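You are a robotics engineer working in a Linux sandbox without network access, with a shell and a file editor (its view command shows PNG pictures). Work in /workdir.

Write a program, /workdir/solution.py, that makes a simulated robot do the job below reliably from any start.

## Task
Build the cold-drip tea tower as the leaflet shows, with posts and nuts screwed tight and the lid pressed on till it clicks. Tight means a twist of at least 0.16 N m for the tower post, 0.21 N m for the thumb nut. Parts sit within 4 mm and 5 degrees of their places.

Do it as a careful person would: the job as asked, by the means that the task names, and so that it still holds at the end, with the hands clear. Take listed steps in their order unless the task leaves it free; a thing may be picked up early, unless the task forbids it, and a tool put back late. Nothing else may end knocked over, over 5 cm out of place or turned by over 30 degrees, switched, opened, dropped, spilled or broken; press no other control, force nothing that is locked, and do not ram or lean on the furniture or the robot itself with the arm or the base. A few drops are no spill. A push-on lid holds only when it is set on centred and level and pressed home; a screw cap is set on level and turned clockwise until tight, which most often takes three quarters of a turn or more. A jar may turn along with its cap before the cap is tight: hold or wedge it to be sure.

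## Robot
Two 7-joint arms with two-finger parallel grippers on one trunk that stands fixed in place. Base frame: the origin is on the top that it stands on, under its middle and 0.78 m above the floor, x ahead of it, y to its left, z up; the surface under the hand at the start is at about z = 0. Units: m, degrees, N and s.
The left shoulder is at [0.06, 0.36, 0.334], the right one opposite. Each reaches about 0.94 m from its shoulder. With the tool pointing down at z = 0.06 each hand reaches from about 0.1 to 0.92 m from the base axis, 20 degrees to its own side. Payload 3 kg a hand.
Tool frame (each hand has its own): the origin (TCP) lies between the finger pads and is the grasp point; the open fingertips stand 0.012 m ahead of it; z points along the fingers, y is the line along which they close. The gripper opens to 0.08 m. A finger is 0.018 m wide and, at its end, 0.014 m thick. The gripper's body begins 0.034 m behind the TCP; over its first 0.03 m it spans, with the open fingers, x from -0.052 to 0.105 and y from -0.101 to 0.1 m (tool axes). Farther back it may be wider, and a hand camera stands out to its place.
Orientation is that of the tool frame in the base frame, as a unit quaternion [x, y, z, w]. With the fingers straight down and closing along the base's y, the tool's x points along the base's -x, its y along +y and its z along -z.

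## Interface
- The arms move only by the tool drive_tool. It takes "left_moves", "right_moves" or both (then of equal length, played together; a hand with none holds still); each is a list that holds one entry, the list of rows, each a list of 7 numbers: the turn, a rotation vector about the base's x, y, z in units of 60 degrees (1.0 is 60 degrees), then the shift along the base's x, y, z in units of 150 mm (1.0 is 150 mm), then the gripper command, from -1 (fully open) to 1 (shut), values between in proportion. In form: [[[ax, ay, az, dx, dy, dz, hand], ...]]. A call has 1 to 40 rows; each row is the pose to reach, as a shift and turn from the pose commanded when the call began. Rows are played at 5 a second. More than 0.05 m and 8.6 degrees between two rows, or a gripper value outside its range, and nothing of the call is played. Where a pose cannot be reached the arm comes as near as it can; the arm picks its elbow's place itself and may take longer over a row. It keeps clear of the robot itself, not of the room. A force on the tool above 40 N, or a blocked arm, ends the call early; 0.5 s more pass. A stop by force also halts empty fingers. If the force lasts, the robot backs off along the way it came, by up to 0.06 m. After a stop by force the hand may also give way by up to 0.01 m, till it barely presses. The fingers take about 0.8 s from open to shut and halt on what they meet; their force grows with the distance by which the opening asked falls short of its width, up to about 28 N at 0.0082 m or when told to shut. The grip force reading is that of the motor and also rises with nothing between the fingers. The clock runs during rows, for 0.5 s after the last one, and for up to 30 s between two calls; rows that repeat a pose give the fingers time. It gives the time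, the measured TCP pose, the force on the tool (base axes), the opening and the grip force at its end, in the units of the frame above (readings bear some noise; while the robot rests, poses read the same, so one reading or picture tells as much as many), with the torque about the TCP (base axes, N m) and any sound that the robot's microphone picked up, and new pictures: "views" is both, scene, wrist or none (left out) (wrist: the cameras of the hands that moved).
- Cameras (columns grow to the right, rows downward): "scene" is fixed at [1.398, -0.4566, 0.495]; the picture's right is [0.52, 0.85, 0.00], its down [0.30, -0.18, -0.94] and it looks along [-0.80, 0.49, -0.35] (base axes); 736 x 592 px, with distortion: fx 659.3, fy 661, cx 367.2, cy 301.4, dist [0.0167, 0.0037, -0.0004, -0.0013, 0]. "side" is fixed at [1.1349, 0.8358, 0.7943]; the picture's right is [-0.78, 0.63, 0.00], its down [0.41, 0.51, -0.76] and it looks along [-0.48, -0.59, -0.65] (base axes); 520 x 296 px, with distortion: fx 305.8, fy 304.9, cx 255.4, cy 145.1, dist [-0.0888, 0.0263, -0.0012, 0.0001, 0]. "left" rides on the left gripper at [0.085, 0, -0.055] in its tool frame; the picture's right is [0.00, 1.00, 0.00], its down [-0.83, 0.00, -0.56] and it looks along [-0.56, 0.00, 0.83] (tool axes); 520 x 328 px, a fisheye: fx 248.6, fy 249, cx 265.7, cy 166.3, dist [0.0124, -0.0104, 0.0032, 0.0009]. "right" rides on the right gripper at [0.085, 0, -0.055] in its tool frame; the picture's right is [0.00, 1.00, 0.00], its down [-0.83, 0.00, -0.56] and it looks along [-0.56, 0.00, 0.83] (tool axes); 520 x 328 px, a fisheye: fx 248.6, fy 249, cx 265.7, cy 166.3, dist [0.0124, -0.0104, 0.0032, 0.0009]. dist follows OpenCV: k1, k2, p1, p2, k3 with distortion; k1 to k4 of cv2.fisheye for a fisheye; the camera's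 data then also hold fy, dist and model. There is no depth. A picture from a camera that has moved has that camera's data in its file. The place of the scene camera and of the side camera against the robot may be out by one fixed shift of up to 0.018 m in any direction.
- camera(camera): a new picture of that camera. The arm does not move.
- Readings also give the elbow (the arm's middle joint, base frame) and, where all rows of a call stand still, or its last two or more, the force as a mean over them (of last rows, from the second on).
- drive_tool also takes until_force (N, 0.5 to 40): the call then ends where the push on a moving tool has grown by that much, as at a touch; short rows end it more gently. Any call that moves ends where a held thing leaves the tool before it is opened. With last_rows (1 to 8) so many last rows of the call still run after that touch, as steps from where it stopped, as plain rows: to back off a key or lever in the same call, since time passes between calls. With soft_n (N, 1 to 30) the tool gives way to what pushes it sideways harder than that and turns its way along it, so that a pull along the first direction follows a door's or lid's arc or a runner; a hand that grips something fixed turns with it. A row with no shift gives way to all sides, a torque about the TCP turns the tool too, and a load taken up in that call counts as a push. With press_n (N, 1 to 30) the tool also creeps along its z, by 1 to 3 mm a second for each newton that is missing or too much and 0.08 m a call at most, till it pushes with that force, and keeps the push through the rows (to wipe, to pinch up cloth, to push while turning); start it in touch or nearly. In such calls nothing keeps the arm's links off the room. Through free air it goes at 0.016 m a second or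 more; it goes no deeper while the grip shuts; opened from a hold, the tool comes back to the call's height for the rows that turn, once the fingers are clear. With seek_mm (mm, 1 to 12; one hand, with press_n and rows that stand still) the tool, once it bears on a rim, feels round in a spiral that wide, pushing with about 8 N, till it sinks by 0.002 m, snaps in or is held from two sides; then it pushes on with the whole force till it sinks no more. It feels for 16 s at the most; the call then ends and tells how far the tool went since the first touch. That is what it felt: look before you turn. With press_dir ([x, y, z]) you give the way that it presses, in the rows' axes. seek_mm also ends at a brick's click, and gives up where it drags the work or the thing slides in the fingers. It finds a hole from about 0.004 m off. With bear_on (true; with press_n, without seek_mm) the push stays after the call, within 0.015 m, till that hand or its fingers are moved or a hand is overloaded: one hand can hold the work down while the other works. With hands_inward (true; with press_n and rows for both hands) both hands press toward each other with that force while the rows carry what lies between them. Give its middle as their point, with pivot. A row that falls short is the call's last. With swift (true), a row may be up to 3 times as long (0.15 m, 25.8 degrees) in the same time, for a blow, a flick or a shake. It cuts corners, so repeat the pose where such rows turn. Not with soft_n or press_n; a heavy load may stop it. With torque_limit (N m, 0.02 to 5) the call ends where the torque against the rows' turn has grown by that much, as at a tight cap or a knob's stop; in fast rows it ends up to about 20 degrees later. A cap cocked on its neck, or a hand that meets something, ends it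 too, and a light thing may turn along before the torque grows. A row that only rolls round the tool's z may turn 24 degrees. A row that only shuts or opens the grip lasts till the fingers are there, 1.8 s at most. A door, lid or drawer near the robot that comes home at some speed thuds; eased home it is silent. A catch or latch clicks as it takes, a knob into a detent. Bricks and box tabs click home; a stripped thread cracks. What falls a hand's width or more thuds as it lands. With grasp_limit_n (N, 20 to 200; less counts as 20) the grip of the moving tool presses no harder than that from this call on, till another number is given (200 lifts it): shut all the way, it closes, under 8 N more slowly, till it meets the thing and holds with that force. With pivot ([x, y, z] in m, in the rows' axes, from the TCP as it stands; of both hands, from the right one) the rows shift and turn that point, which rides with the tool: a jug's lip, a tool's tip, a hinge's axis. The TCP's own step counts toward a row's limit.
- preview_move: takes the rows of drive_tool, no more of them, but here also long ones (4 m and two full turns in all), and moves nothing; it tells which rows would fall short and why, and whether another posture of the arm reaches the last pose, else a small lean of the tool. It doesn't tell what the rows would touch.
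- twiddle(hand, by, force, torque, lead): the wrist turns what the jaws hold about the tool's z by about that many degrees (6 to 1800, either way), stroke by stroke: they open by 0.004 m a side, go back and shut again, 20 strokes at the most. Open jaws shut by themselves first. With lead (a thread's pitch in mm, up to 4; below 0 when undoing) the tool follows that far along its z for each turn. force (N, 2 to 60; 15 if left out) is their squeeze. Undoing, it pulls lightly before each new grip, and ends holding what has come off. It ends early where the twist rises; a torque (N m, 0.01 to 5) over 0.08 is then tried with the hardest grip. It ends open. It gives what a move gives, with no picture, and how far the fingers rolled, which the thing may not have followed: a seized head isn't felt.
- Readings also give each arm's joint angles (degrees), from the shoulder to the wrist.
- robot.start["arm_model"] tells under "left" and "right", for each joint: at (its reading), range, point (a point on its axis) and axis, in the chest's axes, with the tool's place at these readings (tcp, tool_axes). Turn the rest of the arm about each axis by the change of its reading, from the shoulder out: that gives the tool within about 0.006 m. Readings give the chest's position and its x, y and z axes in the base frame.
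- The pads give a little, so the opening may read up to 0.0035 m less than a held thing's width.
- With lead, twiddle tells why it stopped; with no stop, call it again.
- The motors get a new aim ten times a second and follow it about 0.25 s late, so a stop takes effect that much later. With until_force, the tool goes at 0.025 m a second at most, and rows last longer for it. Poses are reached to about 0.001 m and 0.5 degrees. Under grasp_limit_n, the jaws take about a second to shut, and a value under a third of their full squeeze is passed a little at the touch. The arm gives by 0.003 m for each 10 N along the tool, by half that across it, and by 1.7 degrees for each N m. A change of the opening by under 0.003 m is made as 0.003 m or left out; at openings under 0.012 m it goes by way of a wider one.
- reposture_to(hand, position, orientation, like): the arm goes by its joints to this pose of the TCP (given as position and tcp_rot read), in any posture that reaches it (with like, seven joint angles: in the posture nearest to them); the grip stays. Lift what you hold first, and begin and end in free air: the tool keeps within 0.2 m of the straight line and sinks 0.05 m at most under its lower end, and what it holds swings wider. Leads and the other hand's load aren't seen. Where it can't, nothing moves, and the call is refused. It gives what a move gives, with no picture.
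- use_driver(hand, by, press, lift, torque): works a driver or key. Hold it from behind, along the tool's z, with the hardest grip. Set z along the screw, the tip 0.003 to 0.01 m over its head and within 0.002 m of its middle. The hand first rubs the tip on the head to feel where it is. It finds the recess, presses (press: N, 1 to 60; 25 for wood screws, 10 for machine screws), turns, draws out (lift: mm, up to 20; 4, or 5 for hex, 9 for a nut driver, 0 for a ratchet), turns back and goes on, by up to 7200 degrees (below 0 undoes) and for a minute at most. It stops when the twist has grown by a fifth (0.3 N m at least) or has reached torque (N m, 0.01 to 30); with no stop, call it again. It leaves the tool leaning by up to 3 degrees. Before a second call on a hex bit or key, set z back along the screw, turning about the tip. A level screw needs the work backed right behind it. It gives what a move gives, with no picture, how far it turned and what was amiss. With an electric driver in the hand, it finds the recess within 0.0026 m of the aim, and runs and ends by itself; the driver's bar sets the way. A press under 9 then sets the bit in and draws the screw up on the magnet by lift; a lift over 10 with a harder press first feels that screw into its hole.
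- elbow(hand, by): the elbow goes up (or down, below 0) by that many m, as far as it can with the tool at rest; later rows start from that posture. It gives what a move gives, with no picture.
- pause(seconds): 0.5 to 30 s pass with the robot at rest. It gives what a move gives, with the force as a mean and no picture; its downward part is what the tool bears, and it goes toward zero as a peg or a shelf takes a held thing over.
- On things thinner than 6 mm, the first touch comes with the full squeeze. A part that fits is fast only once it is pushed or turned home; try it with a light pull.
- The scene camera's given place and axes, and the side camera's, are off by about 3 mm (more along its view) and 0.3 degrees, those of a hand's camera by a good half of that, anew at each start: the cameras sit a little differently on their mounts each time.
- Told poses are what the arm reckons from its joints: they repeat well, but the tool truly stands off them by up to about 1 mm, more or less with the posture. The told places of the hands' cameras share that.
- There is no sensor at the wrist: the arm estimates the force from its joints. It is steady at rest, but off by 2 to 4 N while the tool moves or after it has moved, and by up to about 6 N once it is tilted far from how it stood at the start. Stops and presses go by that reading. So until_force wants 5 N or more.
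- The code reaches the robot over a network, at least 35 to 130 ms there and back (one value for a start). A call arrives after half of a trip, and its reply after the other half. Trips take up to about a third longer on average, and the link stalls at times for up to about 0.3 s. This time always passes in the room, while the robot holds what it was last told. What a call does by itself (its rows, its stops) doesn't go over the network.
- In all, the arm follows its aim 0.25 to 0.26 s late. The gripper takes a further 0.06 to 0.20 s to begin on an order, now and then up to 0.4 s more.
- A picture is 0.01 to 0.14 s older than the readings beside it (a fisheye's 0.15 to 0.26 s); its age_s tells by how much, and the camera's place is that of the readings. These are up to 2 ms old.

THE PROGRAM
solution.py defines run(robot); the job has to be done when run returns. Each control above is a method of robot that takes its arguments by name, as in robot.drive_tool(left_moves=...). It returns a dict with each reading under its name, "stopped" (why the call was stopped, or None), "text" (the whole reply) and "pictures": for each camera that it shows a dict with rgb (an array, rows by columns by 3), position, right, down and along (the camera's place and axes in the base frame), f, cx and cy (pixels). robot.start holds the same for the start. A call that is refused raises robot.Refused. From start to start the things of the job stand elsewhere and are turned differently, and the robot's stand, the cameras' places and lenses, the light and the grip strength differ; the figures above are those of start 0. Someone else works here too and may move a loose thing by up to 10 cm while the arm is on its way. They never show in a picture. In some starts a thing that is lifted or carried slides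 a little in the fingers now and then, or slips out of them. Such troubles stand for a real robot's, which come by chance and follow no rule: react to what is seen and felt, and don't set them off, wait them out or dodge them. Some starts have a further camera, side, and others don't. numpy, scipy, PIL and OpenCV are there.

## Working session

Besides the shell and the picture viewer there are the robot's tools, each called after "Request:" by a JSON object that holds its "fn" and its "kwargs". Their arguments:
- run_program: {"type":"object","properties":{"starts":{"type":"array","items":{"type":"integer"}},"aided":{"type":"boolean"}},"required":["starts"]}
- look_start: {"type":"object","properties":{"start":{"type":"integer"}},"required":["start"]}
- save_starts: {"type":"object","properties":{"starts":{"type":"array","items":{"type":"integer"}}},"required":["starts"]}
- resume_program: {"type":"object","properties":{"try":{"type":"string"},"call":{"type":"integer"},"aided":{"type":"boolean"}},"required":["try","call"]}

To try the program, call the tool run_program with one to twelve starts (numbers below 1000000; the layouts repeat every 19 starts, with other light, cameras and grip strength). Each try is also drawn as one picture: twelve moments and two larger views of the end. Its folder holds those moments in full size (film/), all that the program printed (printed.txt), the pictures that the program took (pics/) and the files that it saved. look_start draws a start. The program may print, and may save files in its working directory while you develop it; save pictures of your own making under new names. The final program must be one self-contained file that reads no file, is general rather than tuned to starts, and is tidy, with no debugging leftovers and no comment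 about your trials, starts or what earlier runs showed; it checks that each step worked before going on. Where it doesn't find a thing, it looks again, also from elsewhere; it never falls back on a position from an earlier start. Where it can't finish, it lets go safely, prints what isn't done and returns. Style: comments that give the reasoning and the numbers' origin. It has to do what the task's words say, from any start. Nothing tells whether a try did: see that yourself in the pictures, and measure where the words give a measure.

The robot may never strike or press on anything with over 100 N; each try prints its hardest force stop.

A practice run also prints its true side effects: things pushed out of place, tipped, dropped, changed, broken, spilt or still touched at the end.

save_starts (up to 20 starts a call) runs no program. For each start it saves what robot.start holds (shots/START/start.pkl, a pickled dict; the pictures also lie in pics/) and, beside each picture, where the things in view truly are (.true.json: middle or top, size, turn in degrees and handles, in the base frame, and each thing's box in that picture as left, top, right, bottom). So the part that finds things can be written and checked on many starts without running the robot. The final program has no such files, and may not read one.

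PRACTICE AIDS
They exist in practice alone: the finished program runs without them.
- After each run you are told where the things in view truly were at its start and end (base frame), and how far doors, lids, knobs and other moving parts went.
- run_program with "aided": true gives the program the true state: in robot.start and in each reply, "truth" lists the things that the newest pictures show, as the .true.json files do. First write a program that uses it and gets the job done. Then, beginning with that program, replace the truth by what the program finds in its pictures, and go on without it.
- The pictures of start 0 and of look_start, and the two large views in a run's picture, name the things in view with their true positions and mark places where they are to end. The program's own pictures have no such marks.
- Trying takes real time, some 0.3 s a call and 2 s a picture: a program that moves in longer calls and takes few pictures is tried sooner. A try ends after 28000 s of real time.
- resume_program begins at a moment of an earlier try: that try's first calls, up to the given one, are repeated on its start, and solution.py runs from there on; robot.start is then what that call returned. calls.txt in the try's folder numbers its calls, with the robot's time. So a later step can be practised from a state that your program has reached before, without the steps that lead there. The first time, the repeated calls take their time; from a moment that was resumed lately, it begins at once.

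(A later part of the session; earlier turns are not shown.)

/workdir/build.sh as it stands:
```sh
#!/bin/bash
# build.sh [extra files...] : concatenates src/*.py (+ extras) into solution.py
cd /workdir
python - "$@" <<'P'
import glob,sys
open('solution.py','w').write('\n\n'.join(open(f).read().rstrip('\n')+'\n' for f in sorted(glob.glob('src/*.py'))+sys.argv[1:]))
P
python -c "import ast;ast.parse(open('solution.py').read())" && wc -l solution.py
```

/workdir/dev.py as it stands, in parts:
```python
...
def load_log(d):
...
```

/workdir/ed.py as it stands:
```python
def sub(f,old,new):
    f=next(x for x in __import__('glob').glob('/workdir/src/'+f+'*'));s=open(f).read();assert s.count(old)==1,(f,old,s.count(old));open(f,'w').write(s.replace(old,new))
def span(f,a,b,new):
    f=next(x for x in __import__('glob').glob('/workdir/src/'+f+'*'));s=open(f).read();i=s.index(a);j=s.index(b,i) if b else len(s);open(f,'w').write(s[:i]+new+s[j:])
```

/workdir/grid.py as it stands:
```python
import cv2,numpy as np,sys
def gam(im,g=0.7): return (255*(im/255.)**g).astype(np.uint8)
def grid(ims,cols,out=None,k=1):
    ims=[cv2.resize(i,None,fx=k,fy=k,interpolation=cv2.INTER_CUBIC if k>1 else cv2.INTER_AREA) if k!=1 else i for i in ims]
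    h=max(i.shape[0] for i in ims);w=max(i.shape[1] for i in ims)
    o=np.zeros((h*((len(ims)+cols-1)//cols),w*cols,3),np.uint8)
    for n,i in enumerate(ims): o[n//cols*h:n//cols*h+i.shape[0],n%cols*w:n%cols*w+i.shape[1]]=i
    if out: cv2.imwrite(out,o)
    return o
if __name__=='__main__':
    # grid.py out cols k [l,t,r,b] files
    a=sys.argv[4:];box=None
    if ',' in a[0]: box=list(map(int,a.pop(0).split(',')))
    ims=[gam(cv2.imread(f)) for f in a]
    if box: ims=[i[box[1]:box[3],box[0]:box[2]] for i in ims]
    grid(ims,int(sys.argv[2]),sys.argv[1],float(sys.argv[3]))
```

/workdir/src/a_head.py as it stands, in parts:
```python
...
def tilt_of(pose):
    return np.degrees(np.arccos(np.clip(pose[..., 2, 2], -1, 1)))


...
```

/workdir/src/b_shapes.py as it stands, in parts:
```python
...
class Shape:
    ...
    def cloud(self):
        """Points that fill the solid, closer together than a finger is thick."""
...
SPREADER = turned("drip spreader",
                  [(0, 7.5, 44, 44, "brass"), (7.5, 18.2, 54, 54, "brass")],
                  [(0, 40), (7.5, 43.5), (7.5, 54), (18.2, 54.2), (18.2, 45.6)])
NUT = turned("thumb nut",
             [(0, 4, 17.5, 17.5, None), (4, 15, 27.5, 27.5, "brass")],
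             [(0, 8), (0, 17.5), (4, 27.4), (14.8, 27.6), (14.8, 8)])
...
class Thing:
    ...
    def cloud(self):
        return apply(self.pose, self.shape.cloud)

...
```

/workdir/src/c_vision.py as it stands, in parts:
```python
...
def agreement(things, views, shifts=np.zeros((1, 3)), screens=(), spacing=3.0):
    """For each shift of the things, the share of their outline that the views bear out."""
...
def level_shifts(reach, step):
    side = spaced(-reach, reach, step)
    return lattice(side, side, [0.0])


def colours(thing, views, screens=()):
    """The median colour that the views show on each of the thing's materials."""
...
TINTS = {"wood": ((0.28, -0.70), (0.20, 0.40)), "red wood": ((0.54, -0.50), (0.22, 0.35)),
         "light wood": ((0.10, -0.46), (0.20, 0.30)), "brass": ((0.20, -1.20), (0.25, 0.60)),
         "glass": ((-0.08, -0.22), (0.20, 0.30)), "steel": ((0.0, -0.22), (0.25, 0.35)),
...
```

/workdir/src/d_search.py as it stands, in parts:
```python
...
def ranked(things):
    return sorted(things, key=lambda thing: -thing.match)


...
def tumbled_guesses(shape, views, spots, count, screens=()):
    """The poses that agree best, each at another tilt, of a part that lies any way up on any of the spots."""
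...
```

```bash
cd /workdir && cat src/h_handling.py
```

```text
# ---------------------------------------------------------------- picking up and setting down

Grip = namedtuple("Grip", "width gape pose fits")   # pose: of the tool, in the part's frame
Plan = namedtuple("Plan", "cost arm grip stance")


def grips(width, height, pitches, fits=True, x=0, spare=9):
    """Grips (sizes in mm) with the tool pitched either way; those that fit may go onto the tower."""
    return [Grip(width / 1000, (width + 2 * spare) / 1000, tool_pose((x / 1000, 0, height / 1000), 0, signed), fits)
            for pitch in pitches for signed in sorted({pitch, -pitch})]


def shelf_grips(x):
    """The more a shelf leans, the higher and closer the lower finger must stay to clear the table."""
    depths = ((15, 9), (17.5, 5.5), (19.5, 4))
    return ([grip for height, spare in depths for grip in grips(58, height, [0], True, x, spare)]
            + [grip for height, spare in depths[1:] for grip in grips(58, height, [0, 20, 40], False, 0, spare)])


# The fingertips stand 12 mm past the grip's height. Pitched grips reach farther, and they
# set a toppled vessel upright. The pale shelf is held off its middle, which lets a post rise
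# into the gap between the hand's body and its camera.
GRIPS = {
    POST: grips(14, 193, [0]) + grips(14, 183, [30], False) + grips(22.5, 80, [60, 75, 90], False),
    CARAFE: grips(55, 42, [0]) + grips(55, 52, [20]) + grips(55, 58, [0, 35]) + grips(55, 54, [60], False),
    FUNNEL: grips(57, 28, [0, 15, 30, 45]),
    PALE_SHELF: shelf_grips(x=-41),
    CHAMBER: grips(52, 56, [0, 20]) + grips(52, 64, [0, 20, 35, 50, 65]) + grips(52, 50, [80, 90, 100]),
    STONE: grips(11.5, 42, [0]) + grips(11.5, 36, [15, 30, 45], False),
    SPREADER: grips(54, 20, [0, 15, 30, 45]),
    DARK_SHELF: shelf_grips(x=0),
    NUT: grips(28, 15, [0]) + grips(28, 17, [15, 30, 45], False) + grips(28, 15, [60], False),
    TANK: grips(58, 84, [0]) + grips(58, 96, [20, 35, 50, 65]) + grips(58, 65, [90]) + grips(58, 45, [90]),
    LID: grips(17.5, 29, [0]) + grips(17.5, 32, [15, 30, 45], False),
}

# Grips from below or from the side, for a part that has turned over: the other hand takes it by its top.
CATCHES = {
    POST: grips(22.5, 80, [90, 120]),
    CARAFE: grips(55, 10, [180, 160, 130]),
    FUNNEL: grips(57, 12.5, [180, 160]) + grips(57, 21, [140]),
    CHAMBER: grips(52, 30, [180, 150, 120]),
    STONE: grips(42, 3, [170, 145, 120]),
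    SPREADER: grips(54, 4, [180, 160]) + grips(54, 12, [140]),
    NUT: grips(28, 1, [180, 160]) + grips(28, 0, [140]),
    TANK: grips(58, 31, [180, 150]) + grips(58, 45, [120, 90]),
    LID: grips(58, 9, [180, 160, 140, 120]),
}
MEETING = (0.48, 0.0, 0.47)     # midway between the arms, and a hand's half width above the finished tower

# Where a part goes: its foot's place on its support; how far above that it may first touch;
# how far above it the part still stands when the hand lets go; and whether it then slides home.
Seat = namedtuple("Seat", "support place entry proud slides", defaults=(0.0, False))

TOUCH = 6           # the least push that stands out from the force estimate's error of up to 4 N
PECKS = [np.zeros(3)] * 2 + [radius * apply(turn(angle * EZ), EX)     # the chamfers take up 1.2 mm
                             for radius, step in ((0.0016, 60), (0.003, 45)) for angle in range(0, 360, step)]
THREADED, LEAD = (POST, NUT), 0.00125     # both threads are M8
FIRST_STROKE = 160      # enough for a thread to catch, so that the part stands by itself


def stroke(point, angle, step=23):
    """The motions of a clockwise stroke about the upright axis through a point, sinking with the thread.

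    A row that only rolls the tool may turn by up to 24 degrees.
    """
    return [shift(z=-LEAD * done / 360) @ turn(-done * EZ, point) for done in spaced(0, angle, step)[1:]]


def cost_of(plan):
    return plan.cost if plan else np.inf


def goal_of(seat):
    return seat.support.pose @ seat.place


def onto(part, goal):
    """The least motion that takes a part to a goal, given that it looks the same turned."""
    if part.shape.is_round:
        return shift(*(goal - part.pose)[:3, 3]) @ turn(swing(part.pose[:3, 2], goal[:3, 2]), part.pose[:3, 3])
    return max(goal @ spins(part.shape) @ inverse(part.pose), key=np.trace)


class Handler(Bench):
    """A bench whose arms carry parts from place to place."""

    def __init__(self, robot):
        super().__init__(robot)
        self.blocked = []       # grasps on the way to which the hand met something unseen
        self.creep = []         # shifts that the tower may yet make, for plans made in advance

    def landing(self, arm, shape, hold, seat, obstacles, opening):
        """The stance in which a part held so is let go on its seat."""
        tools = shift(z=seat.proud) @ goal_of(seat) @ spins(shape) @ inverse(hold)
        threaded = seat.proud and shape in THREADED
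        return arm.stance(tools, obstacles, opening, max(seat.entry - seat.proud + 0.035, 0.06),
                          stroke(goal_of(seat)[:3, 3], FIRST_STROKE) if threaded else ())

    def grasps(self, part, grip):
        """The tool's poses for a grip, but for those with one finger above the other, which would roll the part."""
        tools = part.pose @ spins(part.shape) @ grip.pose
        tools = tools[np.abs(tools[:, 2, 1]) < 0.4]
        for tried in self.blocked:
            same_place = np.linalg.norm(tools[:, :3, 3] - tried[:3, 3], axis=1) < 0.002
            tools = tools[~(same_place & (np.abs(tools[:, :3, 1] @ tried[:3, 1]) > 0.8))]
        return tools

    def plan(self, part, seat, fitting):
        """The cheapest hand and grip that take a part to a seat in one go, or None."""
        crept = [thing.moved(motion) for thing, motion in product(self.tower, self.creep)]
        around, others = Obstacles([*self.loose, *self.tower, *crept, part]), self.obstacles(without=[part])
        best = None
        for grip, arm in product(GRIPS[part.shape], self.arms):
            if grip.fits or not fitting:
                budget = cost_of(best) - 0.7    # the earlier grips are the surer ones
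                pick = arm.stance(self.grasps(part, grip), around, grip.gape)
                if pick and pick.cost < budget:
                    land = self.landing(arm, part.shape, inverse(grip.pose), seat, others, grip.width + 0.01)
                    if land and pick.cost + land.cost < budget:
                        best = Plan(pick.cost + land.cost, arm, grip, pick)
        return best

    def resting_places(self, part):
        """Seats where a part can wait for another hand or grip: in the block, or on bare table."""
        others = [thing for thing in self.loose + self.tower if thing is not part]
        for block in (thing for thing in others if thing.shape is BLOCK):
            for place in BLOCK_SEATS.get(part.shape, ()):
                there = Thing(part.shape, block.pose @ place)
                if not any(overlap(there, thing) for thing in others if thing is not block):
                    yield Seat(block, place, BLOCK_TOP - place[2, 3])
        if part.shape not in VESSELS:       # they don't stand on their nozzles
            chart = self.chart
            room = cv2.distanceTransform(chart.bare * chart.table * chart.clear_of(others), cv2.DIST_L2, 3)
            spots = chart.ground[::30, ::30][room[::30, ::30] * chart.CELL > part.shape.radius + 0.03]
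            reaches = np.array([np.linalg.norm(spots - arm.linkage.shoulder, axis=1) for arm in self.arms])
            strain = np.abs(reaches - np.clip(reaches, 0.6, 0.75)).sum(0)       # neither folded nor stretched
            for spot in spots[np.argsort(strain + np.linalg.norm(spots - part.middle, axis=1) / 4)[:20]]:
                yield Seat(Thing(None, shift(*spot)), turn(heading(part.pose[:3, 0]) * EZ), 0.003)

    def relay(self, part, future, seat):
        """Bring a part to a place from where a hand can fit it when the bench has become future."""
        rests = []
        for rest in self.resting_places(part):
            if future.plan(Thing(part.shape, goal_of(rest)), seat, fitting=True):
                rests.append(rest)
                if plan := self.plan(part, rest, fitting=False):
                    self.pick(part, plan)
                    return self.leave(plan.arm, rest)
        top, others = GRIPS[part.shape][0], self.obstacles(without=[part])
        for grip, (giver, taker) in product(CATCHES.get(part.shape, ()), permutations(self.arms)):
            pick = giver.stance(self.grasps(part, grip), self.obstacles(), grip.gape)
            for rest in rests if pick and self.meeting(giver, taker, part.shape, inverse(grip.pose), grip, top) else ():
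                taker.source = self.landing(taker, part.shape, inverse(top.pose), rest, others, top.gape)
                if taker.source:
                    self.pick(part, Plan(pick.cost, giver, grip, pick))
                    self.hand_over(giver, taker, grip, top)
                    return self.leave(taker, rest)

    def meeting(self, giver, taker, shape, hold, given, taken):
        """The stances in which the hands face each other with a part between them, or None."""
        facing = shift(*MEETING) @ turn(swing(EZ, EY * giver.linkage.shoulder[1])) @ inverse(taken.pose)
        offer = giver.stance(facing @ spins(shape) @ inverse(hold), self.obstacles(without=[giver.load]),
                             given.gape, approach=0)
        if not offer:
            return None
        hand = Thing(Shape("hand", boxes=hand_boxes(given.width) + hand_boxes(given.gape)), offer.tool)
        tools = facing @ spins(shape) @ taken.pose
        room = Obstacles([hand]).hand_gaps(tools, taken.width).min(1)      # most where the jaws are crossed
        ready = taker.stance(tools[room > max(0.9 * room.max(), 0.002)] @ shift(z=-0.1),
                             self.obstacles(without=[giver.load]), taken.gape, 0, [shift(*0.1 * tools[0, :3, 2])])
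        return ready and (offer, ready, hand)

    def hand_over(self, giver, taker, given, taken):
        """Pass the load from one hand's grip to the other's, and draw the hands apart whatever happens."""
        part, meeting = giver.load, self.meeting(giver, taker, giver.load.shape, giver.hold, given, taken)
        if not meeting:
            raise Failed(f"the {part.name} cannot be handed over as it sits in the fingers")
        offer, ready, hand = meeting
        giver.travel(offer, self.obstacles(without=[part]))
        self.parked.discard(taker)
        taker.set_fingers(taken.gape)
        taker.travel(ready, Obstacles([*self.loose, *self.tower, hand]))
        self.measure_hold(giver, giver.look())
        grasp = max(part.pose @ spins(part.shape) @ taken.pose, key=lambda tool: np.trace(inverse(tool) @ taker.tool))
        try:
            taker.move(grasp @ shift(z=-0.07))
            if not taker.lower(grasp):
                raise Failed(f"the hands met each other over the {part.name}")
            taker.grip(taken.width)
            giver.load, taker.load, taker.hold = None, part, inverse(taker.tool) @ part.pose
        finally:
            for arm in sorted(self.arms, key=lambda arm: bool(arm.load)):
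                if not arm.load:
                    arm.set_fingers(min(arm.opening + 0.016, WIDE_OPEN))
                arm.drive(arm.way(arm.tool @ shift(z=-0.1), speed=0.06))
        self.use(taker)
        self.measure_hold(taker, taker.look())

    def pick(self, part, plan):
        """Grip and lift a part. It is looked at twice on the way down, since it may have been moved."""
        arm = plan.arm
        self.use(arm)
        arm.travel(plan.stance, self.obstacles(), 0.08)
        grasp = inverse(part.pose) @ plan.stance.tool
        just_over = max(part.cloud()[:, 2].max() + 0.018 - plan.stance.tool[2, 3], 0.02)
        views = []
        for rise in (0.08, min(just_over, 0.06)):
            arm.move(shift(z=rise) @ part.pose @ grasp, opening=plan.grip.gape)
            views.append(arm.look())
            self.locate([part], views, freedom(part))
        arm.move(shift(z=rise) @ part.pose @ grasp)
        if not arm.lower(part.pose @ grasp):
            self.blocked.append(part.pose @ grasp)
            raise Failed(f"the {arm.side} hand met something beside the {part.name}")
        arm.grip(plan.grip.width)
        off_centre = apply(inverse(arm.tool), apply(part.pose, grasp[:3, 3]))[1]
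        arm.load, arm.hold = part, shift(y=-off_centre) @ inverse(arm.tool) @ part.pose
        arm.source = Stance(0, arm.tool, arm.joints)
        arm.move(shift(z=0.06) @ arm.tool, speed=0.06)
        self.measure_hold(arm, arm.look())

    def measure_hold(self, arm, view):
        """See how the load sits: between flat pads it can slide, and pivot about the line that joins them."""
        part, (x, y, z, tcp) = arm.load, arm.tool[:3].T
        screens = self.screens(part)
        modes = np.kron(np.eye(2), arm.tool[:3, :3]) * (0.002, 0.001, 0.002, 0.3, 2, 0.3)
        slips = lattice(spaced(-0.018, 0.018, 0.0015), spaced(-0.012, 0.036, 0.0015)) @ (x, z)
        tried = [part.moved(turn(pivot * y, tcp)) for pivot in (*range(-7, 8), *range(-100, 101, 4))]
        tried.sort(key=lambda thing: -slide([thing], [view], slips, screens))
        tried = [copy(part)] + tried[:3]
        for thing in tried:
            fit([thing], [view], modes, screens, (4, 3, 2, 1.5), tcp)
            judge(thing, [view], screens)

        def merit(thing):   # most often nothing has slipped, and a rim next to the part can look like it pivoted
            pivot = np.linalg.norm(turn_between(part.pose, thing.pose))
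            return thing.match + 0.03 * (thing is tried[0]) - min(pivot / 150, 0.15)

        best = max(tried, key=merit)
        if best.match < SEEN:
            raise Failed(f"the {part.name} is not seen in the fingers")
        part.pose, part.match, arm.hold = best.pose, best.match, inverse(arm.tool) @ best.pose

    def check_load(self, arm, seat, views=()):
        """Measure the load and its support in one picture, so that the camera's own error drops out."""
        view = arm.look()
        self.measure_hold(arm, view)
        if seat.support in self.tower:
            self.locate_tower([*views, view])
        elif seat.support in self.loose:
            with suppress(Failed):      # from close by, the ends of the block may be out of the picture
                self.locate([seat.support], [view], STANDING)

    def set_down(self, arm, seat):
        """Bring the load onto a seat, planning anew when it turns in the fingers on the way."""
        for _ in range(2):
            with suppress(Turned):
                return self.carry_to(arm, seat)
        return self.carry_to(arm, seat)

    def carry_to(self, arm, seat):
        """Carry the load to a seat and lower it there by touch; where it catches, try again beside."""
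        part, obstacles = arm.load, self.obstacles(without=[arm.load])
        leeway = shift(z=0.002)     # a plan that only just cleared must not fail on the measurement's noise
        stance = self.landing(arm, part.shape, leeway @ arm.hold, seat, obstacles, arm.opening + 0.01)
        if not stance:
            raise Failed(f"the {part.name} cannot be set down as it sits in the fingers")
        arm.travel(stance, obstacles, seat.entry - seat.proud + 0.03)

        def over(height, aside=np.zeros(3)):
            tool = shift(*aside) @ onto(part, shift(z=height) @ goal_of(seat)) @ arm.tool
            if np.linalg.norm(swing(tool[:3, 2], stance.tool[:3, 2])) > 5:      # the stance no longer vouches for it
                raise Turned(f"the {part.name} has turned in the fingers")
            return tool

        self.measure_hold(arm, arm.look())
        views = []
        if part.shape in SHELVES:       # a shelf hides the tower from straight above
            for side in (-0.09, 0.09):
                arm.drive(arm.way(over(seat.entry + 0.035), over(seat.entry + 0.035, side * arm.tool[:3, 1])))
                views.append(arm.look())
        arm.move(over(seat.entry + 0.03), over(seat.entry + 0.012))
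        self.check_load(arm, seat, views)
        for aside in PECKS:
            arm.move(over(seat.entry + 0.006), over(seat.entry + 0.003, aside), speed=0.05)
            overshoot = 0 if seat.slides else 0.003
            arm.drive(arm.way(over(seat.proud - overshoot, aside), speed=0.012), until_force=TOUCH)
            self.check_load(arm, seat, views)
            high = part.pose[2, 3] - goal_of(seat)[2, 3] - seat.proud
            if high < 0.0028 and tilt_of(part.pose) < 4:
                return
            arm.move(shift(z=max(seat.entry - seat.proud - high, 0) + 0.006) @ arm.tool, speed=0.05)
        raise Failed(f"the {part.name} does not go into its place")

    def let_go(self, arm):
        arm.load = None
        arm.set_fingers(min(arm.opening + 0.012, WIDE_OPEN))
        arm.move(shift(z=0.06) @ arm.tool, speed=0.1)

    def leave(self, arm, rest):
        part = arm.load
        self.set_down(arm, rest)
        self.let_go(arm)
        part.pose = onto(part, goal_of(rest)) @ part.pose

    def put_aside(self, arm):
        """Stand the load on a free place; failing that, lower it by touch where it was taken from."""
        self.use(arm)
        try:
            self.measure_hold(arm, arm.look())
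            obstacles = self.obstacles(without=[arm.load])
            for rest in self.resting_places(arm.load):
                if self.landing(arm, arm.load.shape, arm.hold, rest, obstacles, arm.opening + 0.01):
                    return self.leave(arm, rest)
        except Failed as trouble:
            print(f"While putting a part aside, {trouble}.")
        if arm.load:
            arm.travel(arm.source, self.obstacles(without=[arm.load]), 0.06)
            arm.lower(arm.source.tool)
        return self.let_go(arm)

    def free_hands(self):
        """After a failure: draw back from the work, and get rid of what is still held."""
        for arm in sorted(self.arms, key=lambda arm: bool(arm.load)):
            if arm.load:
                self.put_aside(arm)
            elif arm not in self.parked:
                self.let_go(arm)
```

```bash
cd /workdir && cat src/i_tower.py; cat devhook.py p1.py t5.py dev.py
```

```text
# ---------------------------------------------------------------- the tower

# The leaflet's steps after the base: the part, what it sits on, where along and above
# that one's foot, and the rest of its Seat.
STEPS = (
    (POST, BASE, -POST_X, BASE_TOP, 0.014, 0.0055),
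    (POST, BASE, POST_X, BASE_TOP, 0.014, 0.0055),
    (CARAFE, BASE, 0, 0.015, 0.005),
    (FUNNEL, CARAFE, 0, 0.046, 0.017),
    (PALE_SHELF, BASE, 0, 0.115, 0.126, 0.028, True),
    (CHAMBER, PALE_SHELF, 0, -0.010, 0.022),
    (STONE, CHAMBER, 0, 0.026, 0.046, 0.0185, True),
    (SPREADER, CHAMBER, 0, 0.065, 0.007),
    (DARK_SHELF, BASE, 0, 0.215, 0.026),
    (NUT, BASE, -POST_X, 0.227, 0.014, 0.0075),
    (NUT, BASE, POST_X, 0.227, 0.014, 0.0075),
    (TANK, DARK_SHELF, 0, -0.014, 0.026),
    (LID, TANK, 0, 0.096, 0.008, 0.003),
)
STROKE = 250            # the last joint has 328 degrees

# Post and nut both have eight flats. Jaws that squeeze with 20 N are forced open over the corners
# by about 0.35 N m on the post, and by more on the wider nut: well above the 0.16 and 0.21 N m
# that are asked for. With the squeeze limited, they act as a torque wrench that strips no thread.
SQUEEZE = 23
WRENCHES = {POST: grips(22.5, 85, [56, 64, 74, 90], spare=14), NUT: grips(28, 15, [0])}
LID_PRESSES = (29, 36)      # a push fit takes up to 24 N, and the force estimate may be 4 N off
SETBACKS = 6                # failures in a row before giving up


def is_seated(part, seat):
    """Whether a part sits as it should when a hand has just let go of it."""
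    return sits(part, shift(z=0 if seat.slides else seat.proud) @ goal_of(seat))


def sits(part, goal):
    """The task allows 4 mm and 5 degrees."""
    return np.linalg.norm((part.pose - goal)[:3, 3]) < 0.004 and tilt_of(part.pose) < 5


class Builder(Handler):
    """Works through the leaflet."""

    def __init__(self, robot):
        super().__init__(robot)
        self.unfastened = None      # the seat of the tower's last part, till that is screwed or pressed home

    def next_seat(self):
        """The shape of the part that goes on next, and its seat."""
        shape, under, x, z, *rest = STEPS[len(self.tower) - 1]
        return shape, Seat(next(part for part in self.tower if part.shape is under), shift(x, 0, z), *rest)

    def next_part(self):
        """The loose part that goes on next and the plan to get it there; it needs none if it has fallen into place."""
        shape, seat = self.next_seat()
        parts = [thing for thing in self.loose if thing.shape is shape]
        for part in parts:
            if is_seated(part, seat):
                return part, None
        for part in parts:
            if plan := self.plan(part, seat, fitting=True):
                return part, plan
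        return (parts[0] if parts else None), None

    def take_stock(self):
        """Survey the table, and the seat onto which the part last carried may have fallen; then lay out."""
        places = {}
        if 0 < len(self.tower) <= len(STEPS):
            shape, seat = self.next_seat()
            side = spaced(-0.016, 0.016, 0.004)
            places[shape] = apply(goal_of(seat), lattice(side, side, spaced(0, seat.entry, 0.004)))
        self.survey(places)
        self.lay_out()

    def lay_out(self):
        """Go through the remaining steps in thought, and move now what no hand could fetch in its turn.

        A part may lie out of reach of the hand that reaches its seat, or behind the grown tower.
        """
        if len(self.tower) == 1:
            self.order_studs()
        future = copy(self)
        future.creep = [shift(x, y) for x, y in product((-0.012, 0.012), repeat=2)]
        while len(future.tower) <= len(STEPS):
            (shape, seat), (part, plan) = future.next_seat(), future.next_part()
            future.loose = [thing for thing in future.loose if thing is not part]
            self.loose.sort(key=lambda thing: thing is part)    # so twins are taken in this order later
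            if part and not plan and not is_seated(part, seat):
                self.relay(part, future, seat)
            future.tower = [*future.tower, Thing(shape, goal_of(seat))]

    def fit_next(self):
        """Fetch the next part, set it on its seat and see that it sits there."""
        (shape, seat), (part, plan) = self.next_seat(), self.next_part()
        if plan:
            arm = plan.arm
            self.pick(part, plan)
            self.set_down(arm, seat)
            if shape in THREADED:
                arm.move(*stroke(arm.tool[:3, 3], FIRST_STROKE) @ arm.tool)
            self.let_go(arm)
        elif part and not is_seated(part, seat):
            raise Failed(f"no hand can get the {shape.name} to its place")
        else:       # it has fallen into its place; if it is nowhere to be seen, the tower may hide it there
            part = part or Thing(shape, goal_of(seat))
            arm = self.nearer_arm(part)
            self.use(arm)
            self.visit(arm, [tool_pose(part.at(shape.height + seat.entry + 0.06), yaw) for yaw in range(0, 360, 30)])
        self.inspect(arm, part, seat, 0 if seat.slides else seat.proud)
        self.loose = [thing for thing in self.loose if thing is not part]
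        self.tower.append(part)
        self.unfastened = seat if shape in (*THREADED, LID) else None

    def inspect(self, arm, part, seat, proud=0.0):
        """See that a part sits in its place; in doubt, look from a second side."""
        views = []
        for _ in range(2):
            views.append(arm.look())
            part.pose = shift(z=proud) @ goal_of(seat)
            self.locate_tower(views)
            goal = part.pose = shift(z=proud) @ goal_of(seat)
            with suppress(Failed):
                self.locate([part], views, LOOSE)
                well, part.pose = sits(part, goal), goal
                if well:
                    return
            self.visit(arm, [turn(yaw * EZ, arm.tool[:3, 3]) @ arm.tool for yaw in (-120, -70, 70, 120)])
        raise Failed(f"the {part.name} is not seen in its place")

    def plan_stroke(self, part, choice, angle, obstacles):
        """The cheapest hand and grip for turning a fitted part by that angle, or None."""
        sweep = stroke(part.middle, angle, min(angle / 5, 23))
        ways = [(arm, grip, arm.stance(self.grasps(part, grip), obstacles, grip.gape, 0.06, sweep))
                for arm, grip in product(self.arms, choice)]
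        return min((Plan(way[2].cost, *way) for way in ways if way[2]), key=cost_of, default=None)

    def order_studs(self):
        """Begin with the stud that will be harder to get at once the other post stands."""
        base, = self.tower
        posts = [Thing(POST, base.pose @ shift(x, 0, BASE_TOP)) for x in (-POST_X, POST_X)]
        obstacles = Obstacles([base, *posts, *(thing for thing in self.loose if thing.shape is not POST)])
        first, second = (cost_of(self.plan_stroke(post, WRENCHES[POST], 45, obstacles)) for post in posts)
        if second > first:
            base.pose = base.pose @ turn(180 * EZ)

    def reach_for(self, part, plan):
        """Bring the open hand round a fitted part."""
        if not plan:
            raise Failed(f"no hand can get at the {part.name} on the tower")
        _, arm, grip, stance = plan
        self.use(arm)
        arm.set_fingers(grip.gape)
        arm.travel(stance, self.obstacles())
        arm.move(shift(z=0.04) @ stance.tool)
        if not arm.lower(stance.tool):
            self.blocked.append(stance.tool)
            raise Failed(f"the {arm.side} hand met something beside the {part.name}")

    def run_down(self, part, seat):
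        """Spin a part down its thread from above, finding the tower anew for each stroke."""
        grip = GRIPS[part.shape][0]
        grip = grip._replace(gape=grip.width + 0.03)
        plan = self.plan_stroke(part, [grip], STROKE, self.obstacles())
        self.reach_for(part, plan)
        arm, grasp, advance = plan.arm, inverse(part.pose) @ plan.stance.tool, LEAD * STROKE / 360
        for high in np.arange(part.pose[2, 3] - goal_of(seat)[2, 3], -advance, -advance):
            self.locate_tower([arm.look()])
            arm.move(part.pose @ grasp)
            arm.grip(grip.width, SQUEEZE)
            stiff = arm.drive(stroke(arm.tool[:3, 3], STROKE) @ arm.tool, torque_limit=0.35)
            arm.set_fingers(grip.gape)
            part.pose = shift(z=-np.clip(high, 0, advance)) @ part.pose
            if stiff:
                break
            arm.drive(stroke(arm.tool[:3, 3], -STROKE) @ arm.tool)
        self.let_go(arm)
        self.inspect(arm, part, seat)

    def tighten(self, part):
        """Turn a part by its flats till it stays behind; gives whether it did.

        Then the corners force the jaws apart by 1.3 mm or more in each eighth of a turn,
        whereas the opening keeps within 0.3 mm as long as the part follows.
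        """
        for angle in (45, 30):      # where room is short, two thirds of a flat mostly do
            plan = self.plan_stroke(part, WRENCHES[part.shape], angle, self.obstacles())
            if plan:
                break
        self.reach_for(part, plan)
        _, arm, grip, stance = plan
        for _ in range(4):
            arm.grip(grip.width, SQUEEZE)
            openings = [arm.opening]
            for tool in stroke(arm.tool[:3, 3], angle, 7.5) @ arm.tool:
                arm.drive(arm.way(tool))
                openings.append(arm.opening)
            arm.set_fingers(grip.gape)
            arm.move(stance.tool)
            tight = np.maximum(np.diff(openings), 0).sum() > 0.0008
            if tight:
                break
        self.let_go(arm)
        return tight

    def screw_home(self, part, seat):
        for _ in range(3):
            self.run_down(part, seat)
            if self.tighten(part):
                return
        raise Failed(f"the {part.name} does not get tight")

    def press_home(self, lid, seat):
        """Push the lid on with a fingertip on either side of its knob, which leaves it free to centre itself."""
        plan = self.plan_stroke(lid, grips(17.5, 31, [0], spare=5), 1, self.obstacles())
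        self.reach_for(lid, plan)
        arm = plan.arm
        for press in LID_PRESSES:
            arm.drive(arm.way(shift(z=-0.035) @ plan.stance.tool, speed=0.008), until_force=press)
            arm.move(plan.stance.tool, speed=0.05)
            if any(click in hand.sounds for click, hand in product(("click", "snap"), self.arms)):
                self.let_go(arm)
                return self.inspect(arm, lid, seat)
        raise Failed("the tank lid does not click")

    def fasten(self):
        part = self.tower[-1]
        (self.press_home if part.shape is LID else self.screw_home)(part, self.unfastened)
        self.unfastened = None

    def work_left(self):
        left = [f"fit the {shape.name}" for shape, *_ in STEPS[max(len(self.tower) - 1, 0):]]
        return [f"fasten the {self.tower[-1].name}", *left] if self.unfastened else left

    def build(self, troubles):
        """Take step after step. After a failure nothing that was known is trusted: all is looked for anew."""
        setbacks = 0
        while self.work_left() and setbacks < SETBACKS:
            try:
                if setbacks:
                    self.free_hands()
                if setbacks or not self.tower:
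                    self.take_stock()
                if self.unfastened:
                    self.fasten()
                else:
                    self.fit_next()
                setbacks = 0
            except troubles as trouble:
                print(f"Setback: {trouble}.")
                setbacks += 1


def run(robot):
    builder, troubles = Builder(robot), (Failed, robot.Refused)
    builder.build(troubles)
    if builder.work_left():
        with suppress(*troubles):
            builder.free_hands()
    for arm in builder.arms:
        with suppress(*troubles):
            builder.park(arm)
    print(f"Not done: {', '.join(builder.work_left())}." if builder.work_left() else "The tea tower is built.")
# ==== DEV HOOK
import sys,pickle,time,traceback
LOG=[];TRUTH={};TAG=['']
np.set_printoptions(precision=4,suppress=True,linewidth=200)
cv2.setNumThreads(1)
_look=Arm.look
def _devlook(self):
    v=_look(self);p=dict(self.reply['pictures'][self.side]);p['rgb']=cv2.imencode('.png',p['rgb'])[1]
    f=sys._getframe(1);tag=[]
    while f and len(tag)<5: tag.append(f.f_code.co_name);f=f.f_back
    b=BENCH[0];v.truth=self.reply.get('truth',[]);v.n=len(LOG)
    LOG.append(0)
    with open('log.pkl','ab') as o: pickle.dump(dict(pic=p,side=self.side,tool=self.tool,opening=self.opening,mount=self.mount.copy(),truth=v.truth,tag=tag+TAG,
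        things=[(t.name,t.pose.copy(),'load' if t is self.load else 'tower' if t in b.tower else 'loose') for t in b.loose+b.tower]),o)
    return v
Arm.look=_devlook
BENCH=[];_init=Bench.__init__
def _devinit(self,robot): _init(self,robot);BENCH.append(self)
Bench.__init__=_devinit
class Spy:
    def __init__(s,r): s.r=r;s.start=r.start;s.Refused=r.Refused;s.n=0
    def __getattr__(s,k):
        def f(**kw):
            s.n+=1;r=getattr(s.r,k)(**kw);h=kw.get('hand') or ('left' if 'left_moves' in kw else 'right')
            fr=sys._getframe(1);tag=[]
            while fr and len(tag)<4:
                if fr.f_code.co_name not in('drive','_devlook'): tag.append(fr.f_code.co_name)
                fr=fr.f_back
            ex={a:b for a,b in r.items() if not a.startswith(('left_','right_','chest')) and a not in('text','pictures','truth','clock') and 'joints allow' not in a and b is not None}
            print(f"#{s.n} t{r['clock']:.0f} {'<'.join(tag)} {h[0]} {r[h+'_position']} F{r[h+'_force']} T{r[h+'_torque']} w{r[h+'_grip_width']} g{r[h+'_grip_force']} q{np.round(r[h+'_joint angles']).astype(int).tolist()} {ex or ''}",file=CALLS,flush=True)
            return r
        return f
_run=globals().get('run')
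def run(robot):
    global CALLS,SPY
    CALLS=open('spy.txt','w');out=sys.stdout;sys.stdout=open('log.txt','w',buffering=1);t=time.time();SPY=Spy(robot)
    try: (globals().get('probe') or _run)(SPY)
    except Exception: traceback.print_exc(file=sys.stdout);pass
    finally: sys.stdout=out
    print('real %.0f s'%(time.time()-t),open('log.txt').read()[-200:])
def restore(robot,runs,call):
    """Builder as it stood at the last look up to `call` of the last of runs (first of runs holds the survey)."""
    import json
    n=int(runs[0].split('start')[1].split('_')[0]);s0=pickle.load(open(f'/workdir/shots/{n%19}/start.pkl','rb'))
    robot.start={**s0,**{k:v for k,v in robot.start.items()}};robot.n=call
    b=Builder(robot);views=[];last=None
    ends=[int(open(f'/workdir/runs/{d}/spy.txt').read().split()[0][1:])-1 for d in runs[1:]]+[call]
    for d,end in zip(runs,ends):
        looks=[int(l.split()[0][1:]) for l in open(f'/workdir/runs/{d}/spy.txt') if l.split()[2].startswith('look')]
        with open(f'/workdir/runs/{d}/log.pkl','rb') as f:
            for c in looks:
                if c>end: break
                e=last=pickle.load(f);arm=b.arms[e['side']=='left'];arm.mount[:]=e['mount']
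                if 'overview' in e['tag']: views.append(View(dict(e['pic'],rgb=cv2.imdecode(e['pic']['rgb'],1)),e['tool'],e['opening'],arm.mount))
    SH={s.name:s for s in list(globals().values()) if isinstance(s,Shape)}
    for name,pose,kind in last['things']:
        t=Thing(SH[name],pose);(b.tower if kind=='tower' else b.loose).append(t)
        if kind=='load': arm.load,arm.hold,arm.asked=t,inverse(last['tool'])@pose,0;t.pose=arm.tool@arm.hold
    for a in b.arms:
        if not a.load: a.asked=a.opening
    b.chart=Chart(views[-14:],*IN_REACH);b.surveys=1;b.calibrated=True
    return b
def _truth_err(t,v):
    c=[x for x in v.truth if x['name']==t.name and 'centre' in x]
    if not c: return ''
    c=min(c,key=lambda x:np.linalg.norm(x['centre']-t.middle));return f" err{((t.middle-c['centre'])*1e3).round(1)} trueT{c['tilt']}"
_locate=Bench.locate
def _devlocate(self,things,views,slack):
    t=things[0];before=t.pose.copy();ok='FAIL'
    try: _locate(self,things,views,slack);ok=''
    finally:
        a=agreement(things,views[-3:],np.outer((0,-.005,.005),t.pose[:3,0]),self.screens(*things))
        print(f"  #{SPY.n} v{views[-1].n} {sys._getframe(1+(t.shape is BASE)).f_code.co_name} {t.name} m{a[0]:.2f}/{max(a[1:]):.2f} d{((t.pose-before)[:3,3]*1e3).round(1)} T{tilt_of(t.pose):.1f}{_truth_err(t,views[-1])} {ok}")
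Bench.locate=_devlocate
_mh=Handler.measure_hold
def _devmh(self,arm,view):
    t=arm.load;h=arm.hold.copy();ok='FAIL'
    try: _mh(self,arm,view);ok=''
    finally:
        d=arm.hold@inverse(h);print(f"  #{SPY.n} v{view.n} hold {t.name} m{t.match:.2f} slip{(d[:3,3]*1e3).round(1)} piv{turn_between(h,arm.hold).round(1)}{_truth_err(t,view)} {ok}")
Handler.measure_hold=_devmh
_sv=Bench.survey
def _devsv(self,*a):
    _sv(self,*a);print(f"#{SPY.n} survey",'; '.join(f"{t.name.split()[-1][:5]} {t.match*100:.0f}"+(f" T{tilt_of(t.pose):.0f}" if tilt_of(t.pose)>1 else '') for t in self.tower[:1]+self.loose))
Bench.survey=_devsv
_pk=Handler.pick
def _devpk(self,part,plan):
    print(f"#{SPY.n} PICK {sys._getframe(1).f_code.co_name} {part.name} {part.middle.round(3)} {plan.arm.side} pitch{180-tilt_of(plan.grip.pose):.0f} h{plan.grip.pose[2,3]*1e3:.0f} cost{plan.cost:.1f}");_pk(self,part,plan)
Handler.pick=_devpk
SETBACKS=4
_ex=Bench.examine
def _devex(self,g):
    s=f"{g.name} {g.middle.round(3)} T{tilt_of(g.pose):.0f} m{g.match:.2f}";ok=_ex(self,g);t=ranked(ok)[0];r=next((x for x in ranked(ok) if abs(tilt_of(x.pose)-tilt_of(t.pose))>30),t)
    v=type('v',(),dict(truth=[x for x in self.nearer_arm(g).reply.get('truth',[]) if 'tilt' in x]))
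    print(f"#{SPY.n} EXAMINE {s} -> T{tilt_of(t.pose):.0f} m{t.match:.2f} (T{tilt_of(r.pose):.0f} m{r.match:.2f}){_truth_err(t,v)}");return ok
Bench.examine=_devex
def probe(robot):
    b=restore(robot,['015_start11','016_start11','017_start11'],191);b.parked=set();robot.n=372
    for a in b.arms: a.load=None;a.asked=a.opening
    b.take_stock()
from dev import *
V=load_log('021_start11');C=[v for v in V if 'close_looks' in v.tag];print(len(C));ims=[]
for sh,vs in((SPREADER,C[12:16]),(NUT,C[16:20]),(NUT,C[20:24])):
    t=min((t for t in vs[0].truth if t['name']==sh.name),key=lambda t:np.linalg.norm(t['centre']-vs[0].eye))
    G=tumbled_guesses(sh,vs,np.array([*t['centre'][:2],0])+level_shifts(.018,.002),11)
    print(sh.name,[(int(tilt_of(g.pose)),round(float(g.match),2),round(float(agreement([g],vs)[0]),2),round(g.cloud()[:,2].min()*1e3)) for g in ranked(G)[:5]])
    th=Thing(sh,shift(*t['centre'][:2])@resting(sh,180,[0])[0]);fit([th],vs,STANDING,reaches=(3,2));print([round(float(agreement([th],[v])[0]),2) for v in vs])
    ims+=[draw(v,[th],k=4,pad=6) for v in vs]
tiles(ims,6,200)
"""offline helpers: from dev import *"""
import os;os.environ["OMP_NUM_THREADS"]=os.environ["OPENBLAS_NUM_THREADS"]="1"
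import glob,pickle,json,time
for f in sorted(glob.glob('/workdir/src/*.py')): exec(compile(open(f).read(),f,'exec'))
from grid import grid,gam
np.set_printoptions(precision=4,suppress=True,linewidth=170)
SH={s.name:s for s in list(globals().values()) if isinstance(s,Shape)}
def tool_of(st,h):
    T=np.eye(4);T[:3,:3]=Rotation.from_quat(st[h+'_tcp_rot']).as_matrix();T[:3,3]=st[h+'_position'];return T
def true_thing(t):
    s=SH[t['name']];return Thing(s,shift(*t['centre'])@turn(t['yaw']*EZ)@shift(0,0,-t['size'][2]/2))
def load_survey(d):
    L=pickle.load(open(d+'/survey.pkl','rb'));M={'left':np.eye(4),'right':np.eye(4)}
    V=[View(st['pictures'][h],tool_of(st,h),st[h+'_grip_width'],M[h]) for st in L for h in M if h in st['pictures']]
    T={(t['name'],tuple(np.round(t['centre'],2))):t for st in L for t in st['truth'] if 'centre' in t}
    return V,list(T.values())
def draw(v,things,k=3,crop=True,screens=(),pad=12):
    im=cv2.resize(gam(v.image.clip(0,255))[...,::-1],None,fx=k,fy=k,interpolation=cv2.INTER_CUBIC)
    if not things: return im
    u=(v.project(v.outline(things,screens)[0])+.5)*k-.5
    for p in np.round(u).astype(int): im[p[1]:p[1]+1+(k>2.5),p[0]:p[0]+1+(k>2.5)]=(255,0,255)
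    if crop and len(u):
        a=np.maximum(u.min(0).astype(int)-int(pad*k),0);b=u.max(0).astype(int)+int(pad*k);im=im[a[1]:b[1],a[0]:b[0]]
    return im
def tiles(ims,cols,size,out='/workdir/v/a.png'):
    grid([cv2.resize(i,None,fx=size/max(i.shape[:2]),fy=size/max(i.shape[:2]),interpolation=cv2.INTER_AREA) for i in ims],cols,out)
def report(found,T):
    o=[]
    for th in found:
        c=[t for t in T if th.name in t['name']]
        t=min(c,key=lambda t:np.linalg.norm(t['centre']-th.middle)) if c else None
        e='?' if t is None else ','.join('%d'%round(x) for x in (th.middle-t['centre'])*1000)+(' T%d/%d'%(tilt_of(th.pose),t['tilt']) if max(t['tilt'],tilt_of(th.pose))>1 else '')
        o.append(f"{th.name.split()[-1][:4]} {th.match*100:.0f} [{e}]")
    return '; '.join(o)
def load_log(d):
    out=[];M={}
    with open('/workdir/runs/'+d+'/log.pkl','rb') as f:
        while True:
            try: e=pickle.load(f)
            except EOFError: break
            M.setdefault(e['side'],np.eye(4))[:]=e['mount']
            p=dict(e['pic'],rgb=cv2.imdecode(e['pic']['rgb'],1));v=View(p,e['tool'],e['opening'],M[e['side']])
            v.n=len(out);v.side,v.tag,v.truth,v.opening=e['side'],e['tag'],[t for t in e['truth'] if 'centre' in t],e['opening']
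            v.things=[Thing(SH[n],p) for n,p,_ in e['things']];v.load=None;v.tower=[]
            for t,(_,_,k) in zip(v.things,e['things']):
                if k=='load': v.load=t;v.load_then=copy(t)
                if k=='tower': v.tower.append(t)
            out.append(v)
    return out
def offline(runs,call):
    """Builder on a Mock robot as it stood at that call (arms at their start poses)"""
    import mock
    src=open('/workdir/devhook.py').read();g=dict(globals());exec(src[src.index('def restore'):src.index('def _truth_err')],g)
    return g['restore'](mock.Mock(int(runs[0].split('start')[1])%19),runs,call)
def surveys(d):
    V=[v for v in load_log(d) if 'overview' in v.tag];out=[[]]
    for v in V:
        if out[-1] and (v.n>out[-1][-1].n+1 or (v.side=='right' and out[-1][-1].side=='left')): out.append([])
        out[-1].append(v)
    return out
```

```bash
cd /workdir && cat > t5.py <<'E'
from dev import *
V=load_log('021_start11');C=[v for v in V if 'close_looks' in v.tag];print(len(C));ims=[]
for sh,vs in((SPREADER,C[12:16]),(NUT,C[16:20]),(NUT,C[20:24])):
    t=min((t for t in vs[0].truth if t['name']==sh.name),key=lambda t:np.linalg.norm(t['centre']-vs[0].eye))
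    G=tumbled_guesses(sh,vs,np.array([*t['centre'][:2],0])+level_shifts(.018,.002),11)
    print(sh.name,[(int(tilt_of(g.pose)),round(float(g.match),2),round(float(agreement([g],vs)[0]),2),round(g.cloud()[:,2].min()*1e3),colours(g,vs)['brass'].round()) for g in ranked(G)[:5]])
E
python t5.py
```

```text
28
drip spreader [(179, 0.48, 0.64, 0, array([49., 31.,  6.], dtype=float32)), (6, 0.36, 0.46, -4, array([67., 51., 13.], dtype=float32)), (159, 0.36, 0.42, -3, array([62., 44., 11.], dtype=float32)), (17, 0.32, 0.33, -1, array([60., 44., 10.], dtype=float32)), (31, 0.2, 0.22, -1, array([50., 34.,  8.], dtype=float32))]
thumb nut [(21, 0.49, 0.5, -2, array([50., 37., 10.], dtype=float32)), (179, 0.49, 0.63, 0, array([34., 23.,  3.], dtype=float32)), (163, 0.43, 0.48, -1, array([45., 30.,  7.], dtype=float32)), (29, 0.41, 0.47, 0, array([52., 35.,  7.], dtype=float32)), (0, 0.38, 0.56, -4, array([45., 31.,  6.], dtype=float32))]
thumb nut [(179, 0.63, 0.64, 0, array([46., 35.,  7.], dtype=float32)), (174, 0.58, 0.6, -1, array([49., 35.,  8.], dtype=float32)), (18, 0.55, 0.58, -2, array([62., 51., 16.], dtype=float32)), (24, 0.52, 0.53, -1, array([64., 51., 18.], dtype=float32)), (1, 0.47, 0.63, -4, array([51., 39., 10.], dtype=float32))]
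```

```bash
cd /workdir && python - <<'E'
from ed import *
sub('c_','"brass": ((0.20, -1.20), (0.25, 0.60))','"brass": ((0.25, -1.30), (0.30, 0.60))')
sub('h_','chart.ground[::30, ::30][room[::30, ::30] * chart.CELL','chart.ground[::20, ::20][room[::20, ::20] * chart.CELL')
sub('h_','axis=1) / 4)[:20]]','axis=1) / 4)[:30]]')
E
python t5.py | cut -c1-150; cat mock.py | head -60; ./build.sh devhook.py
```

```text
28
drip spreader [(179, 0.59, 0.64, 0, array([49., 31.,  6.], dtype=float32)), (159, 0.37, 0.42, -3, array([62., 44., 11.], dtype=float32)), (6, 0.37, 0.
thumb nut [(179, 0.58, 0.63, 0, array([34., 23.,  3.], dtype=float32)), (21, 0.49, 0.5, -2, array([50., 37., 10.], dtype=float32)), (163, 0.47, 0.48, 
thumb nut [(179, 0.64, 0.64, 0, array([46., 35.,  7.], dtype=float32)), (174, 0.6, 0.6, -1, array([49., 35.,  8.], dtype=float32)), (18, 0.54, 0.58, -
"""kinematic dry run with true poses: python mock.py [layouts]"""
import sys,dev
from dev import *
from vis0 import truth,shot
class Mock:
    class Refused(Exception): pass
    def __init__(s,n):
        s.start=shot(n);s.st=dict(s.start);ch=frame(s.st['chest position'],s.st['chest axes'])
        s.L={h:Linkage(s.start['arm_model'][h],ch) for h in('left','right')};s.t=0;s.calls=s.pics=0;s.width=.02;s.notes=[]
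    def put(s,h,q):
        T=s.L[h].tools(q[None])[0];s.st.update({h+'_position':T[:3,3],h+'_tcp_rot':Rotation.from_matrix(T[:3,:3]).as_quat(),h+'_joint angles':q,'stopped':None});s.calls+=1;return dict(s.st)
    def drive_tool(s,views=None,**kw):
        h='left' if 'left_moves' in kw else 'right';rows=np.array(kw[h+'_moves'][0]);T=tool_of(s.st,h);q=np.array(s.st[h+'_joint angles'])
        d=np.diff(np.vstack([np.zeros(7),rows]),axis=0)
        assert len(rows)<=40 and np.abs(rows[:,6]).max()<=1 and np.linalg.norm(d[:,3:6],axis=1).max()*.15<.05
        R=Rotation.from_rotvec(np.vstack([np.zeros(3),rows[:,:3]*60]),degrees=True);assert np.degrees((R[1:]*R[:-1].inv()).magnitude()).max()<24
        for r in rows:
            q,m=s.L[h].follow(q,(shift(*r[3:6]*.15)@turn(r[:3]*60,T[:3,3])@T)[None],rounds=5);q=q[0]
            if m[0]<0: s.notes.append('SHORT:'+sys._getframe(3).f_code.co_name)
        w=(1-rows[-1,6])*.04;s.st[h+'_grip_width']=w if w>.005 else s.width+.001*(s.calls%2);s.t+=.5+.2*len(rows);s.pics+=bool(views)
        return s.put(h,q)
    def reposture_to(s,hand,like,**kw): s.t+=2.5;return s.put(hand,np.array(like))
def things_of(n):
    f=f'v/things{n}.pkl'
    if os.path.exists(f): return [Thing(SH[a],p) for a,p in pickle.load(open(f,'rb'))]
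    out=[]
    for t in truth(n):
        if 'leaflet' in t['name']: out.append(Thing(LEAFLET,shift(*t['centre'][:2])@turn((t['yaw']-90)*EZ)@shift(.021)@resting(LEAFLET,60,[0])[0]))
        elif t['name']=='teapot lid': out+=[Thing(TEAPOT,shift(*t['centre'][:2])@turn(150*EZ)),Thing(BEAKER,shift(t['centre'][0]-.075,t['centre'][1]-.22))]
        elif t['name'] in SH and SH[t['name']] in KIT+[BASE]:
            out.append(true_thing(t))
            if t['tilt']>30: out[-1].pose[2,3]=0
    a,b=sorted([t for t in out if t.shape is POST],key=lambda t:t.pose[1,3])
    return out+[Thing(BLOCK,shift(*a.pose[:2,3])@turn(heading(b.middle-a.middle)*EZ)@shift(.11))]
def go(n):
    r=Mock(n);N=r.notes;t0=time.time()
    class B(Builder):
        def survey(s,places):
            if s.surveys: raise RuntimeError('resurvey')
            s.surveys=1;T=things_of(n);s.loose=[t for t in T if t.shape is not BASE];s.tower=[t for t in T if t.shape is BASE]
            s.chart=c=Chart([],*IN_REACH);c.table=(c.ground[...,0]<.8).astype(np.uint8);c.bare=c.table>0
        def locate(s,*a,**k): pass
        measure_hold=locate
        def free_hands(s): raise RuntimeError('setback')
        def pick(s,part,plan):
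            r.width=plan.grip.width;p=round(180-tilt_of(plan.grip.pose))
            if p or plan.cost>8: N.append(f"{part.name.split()[-1]}:{plan.arm.side[0]}{p}/{plan.cost:.0f}")
            Builder.pick(s,part,plan)
        def relay(s,part,*a): N.append('RELAY '+part.name);Builder.relay(s,part,*a)
    Arm.look=lambda s:s.drive([s.tool],views='wrist')
    def grip(s,w,sq=0): r.width=w;s.set_fingers(0)
    Arm.grip=grip
    try: B(r).build(())
    except (Failed,RuntimeError) as e:
        import traceback;N.append('FAILED '+str(e)+' '+'>'.join(f.name for f in traceback.extract_tb(e.__traceback__)[2:]))
        tb=e.__traceback__
        while tb.tb_next: tb=tb.tb_next
        L=tb.tb_frame.f_locals
        if 'least_rise' in L: L['self'].robot=None;pickle.dump(dict(side=L['self'].side,joints=L['self'].joints,tool=L['self'].tool,opening=L['self'].opening,load=L['self'].load and L['self'].load.name,hold=L['self'].hold,stance=tuple(L['stance']),points=L['obstacles'].points,least=L['least_rise']),open(f'v/route{n}.pkl','wb'))
    return f"{n} t{r.t:.0f} calls {r.calls} pics {r.pics} cpu {time.time()-t0:.0f} "+' '.join(dict.fromkeys(N))
2064 solution.py
```

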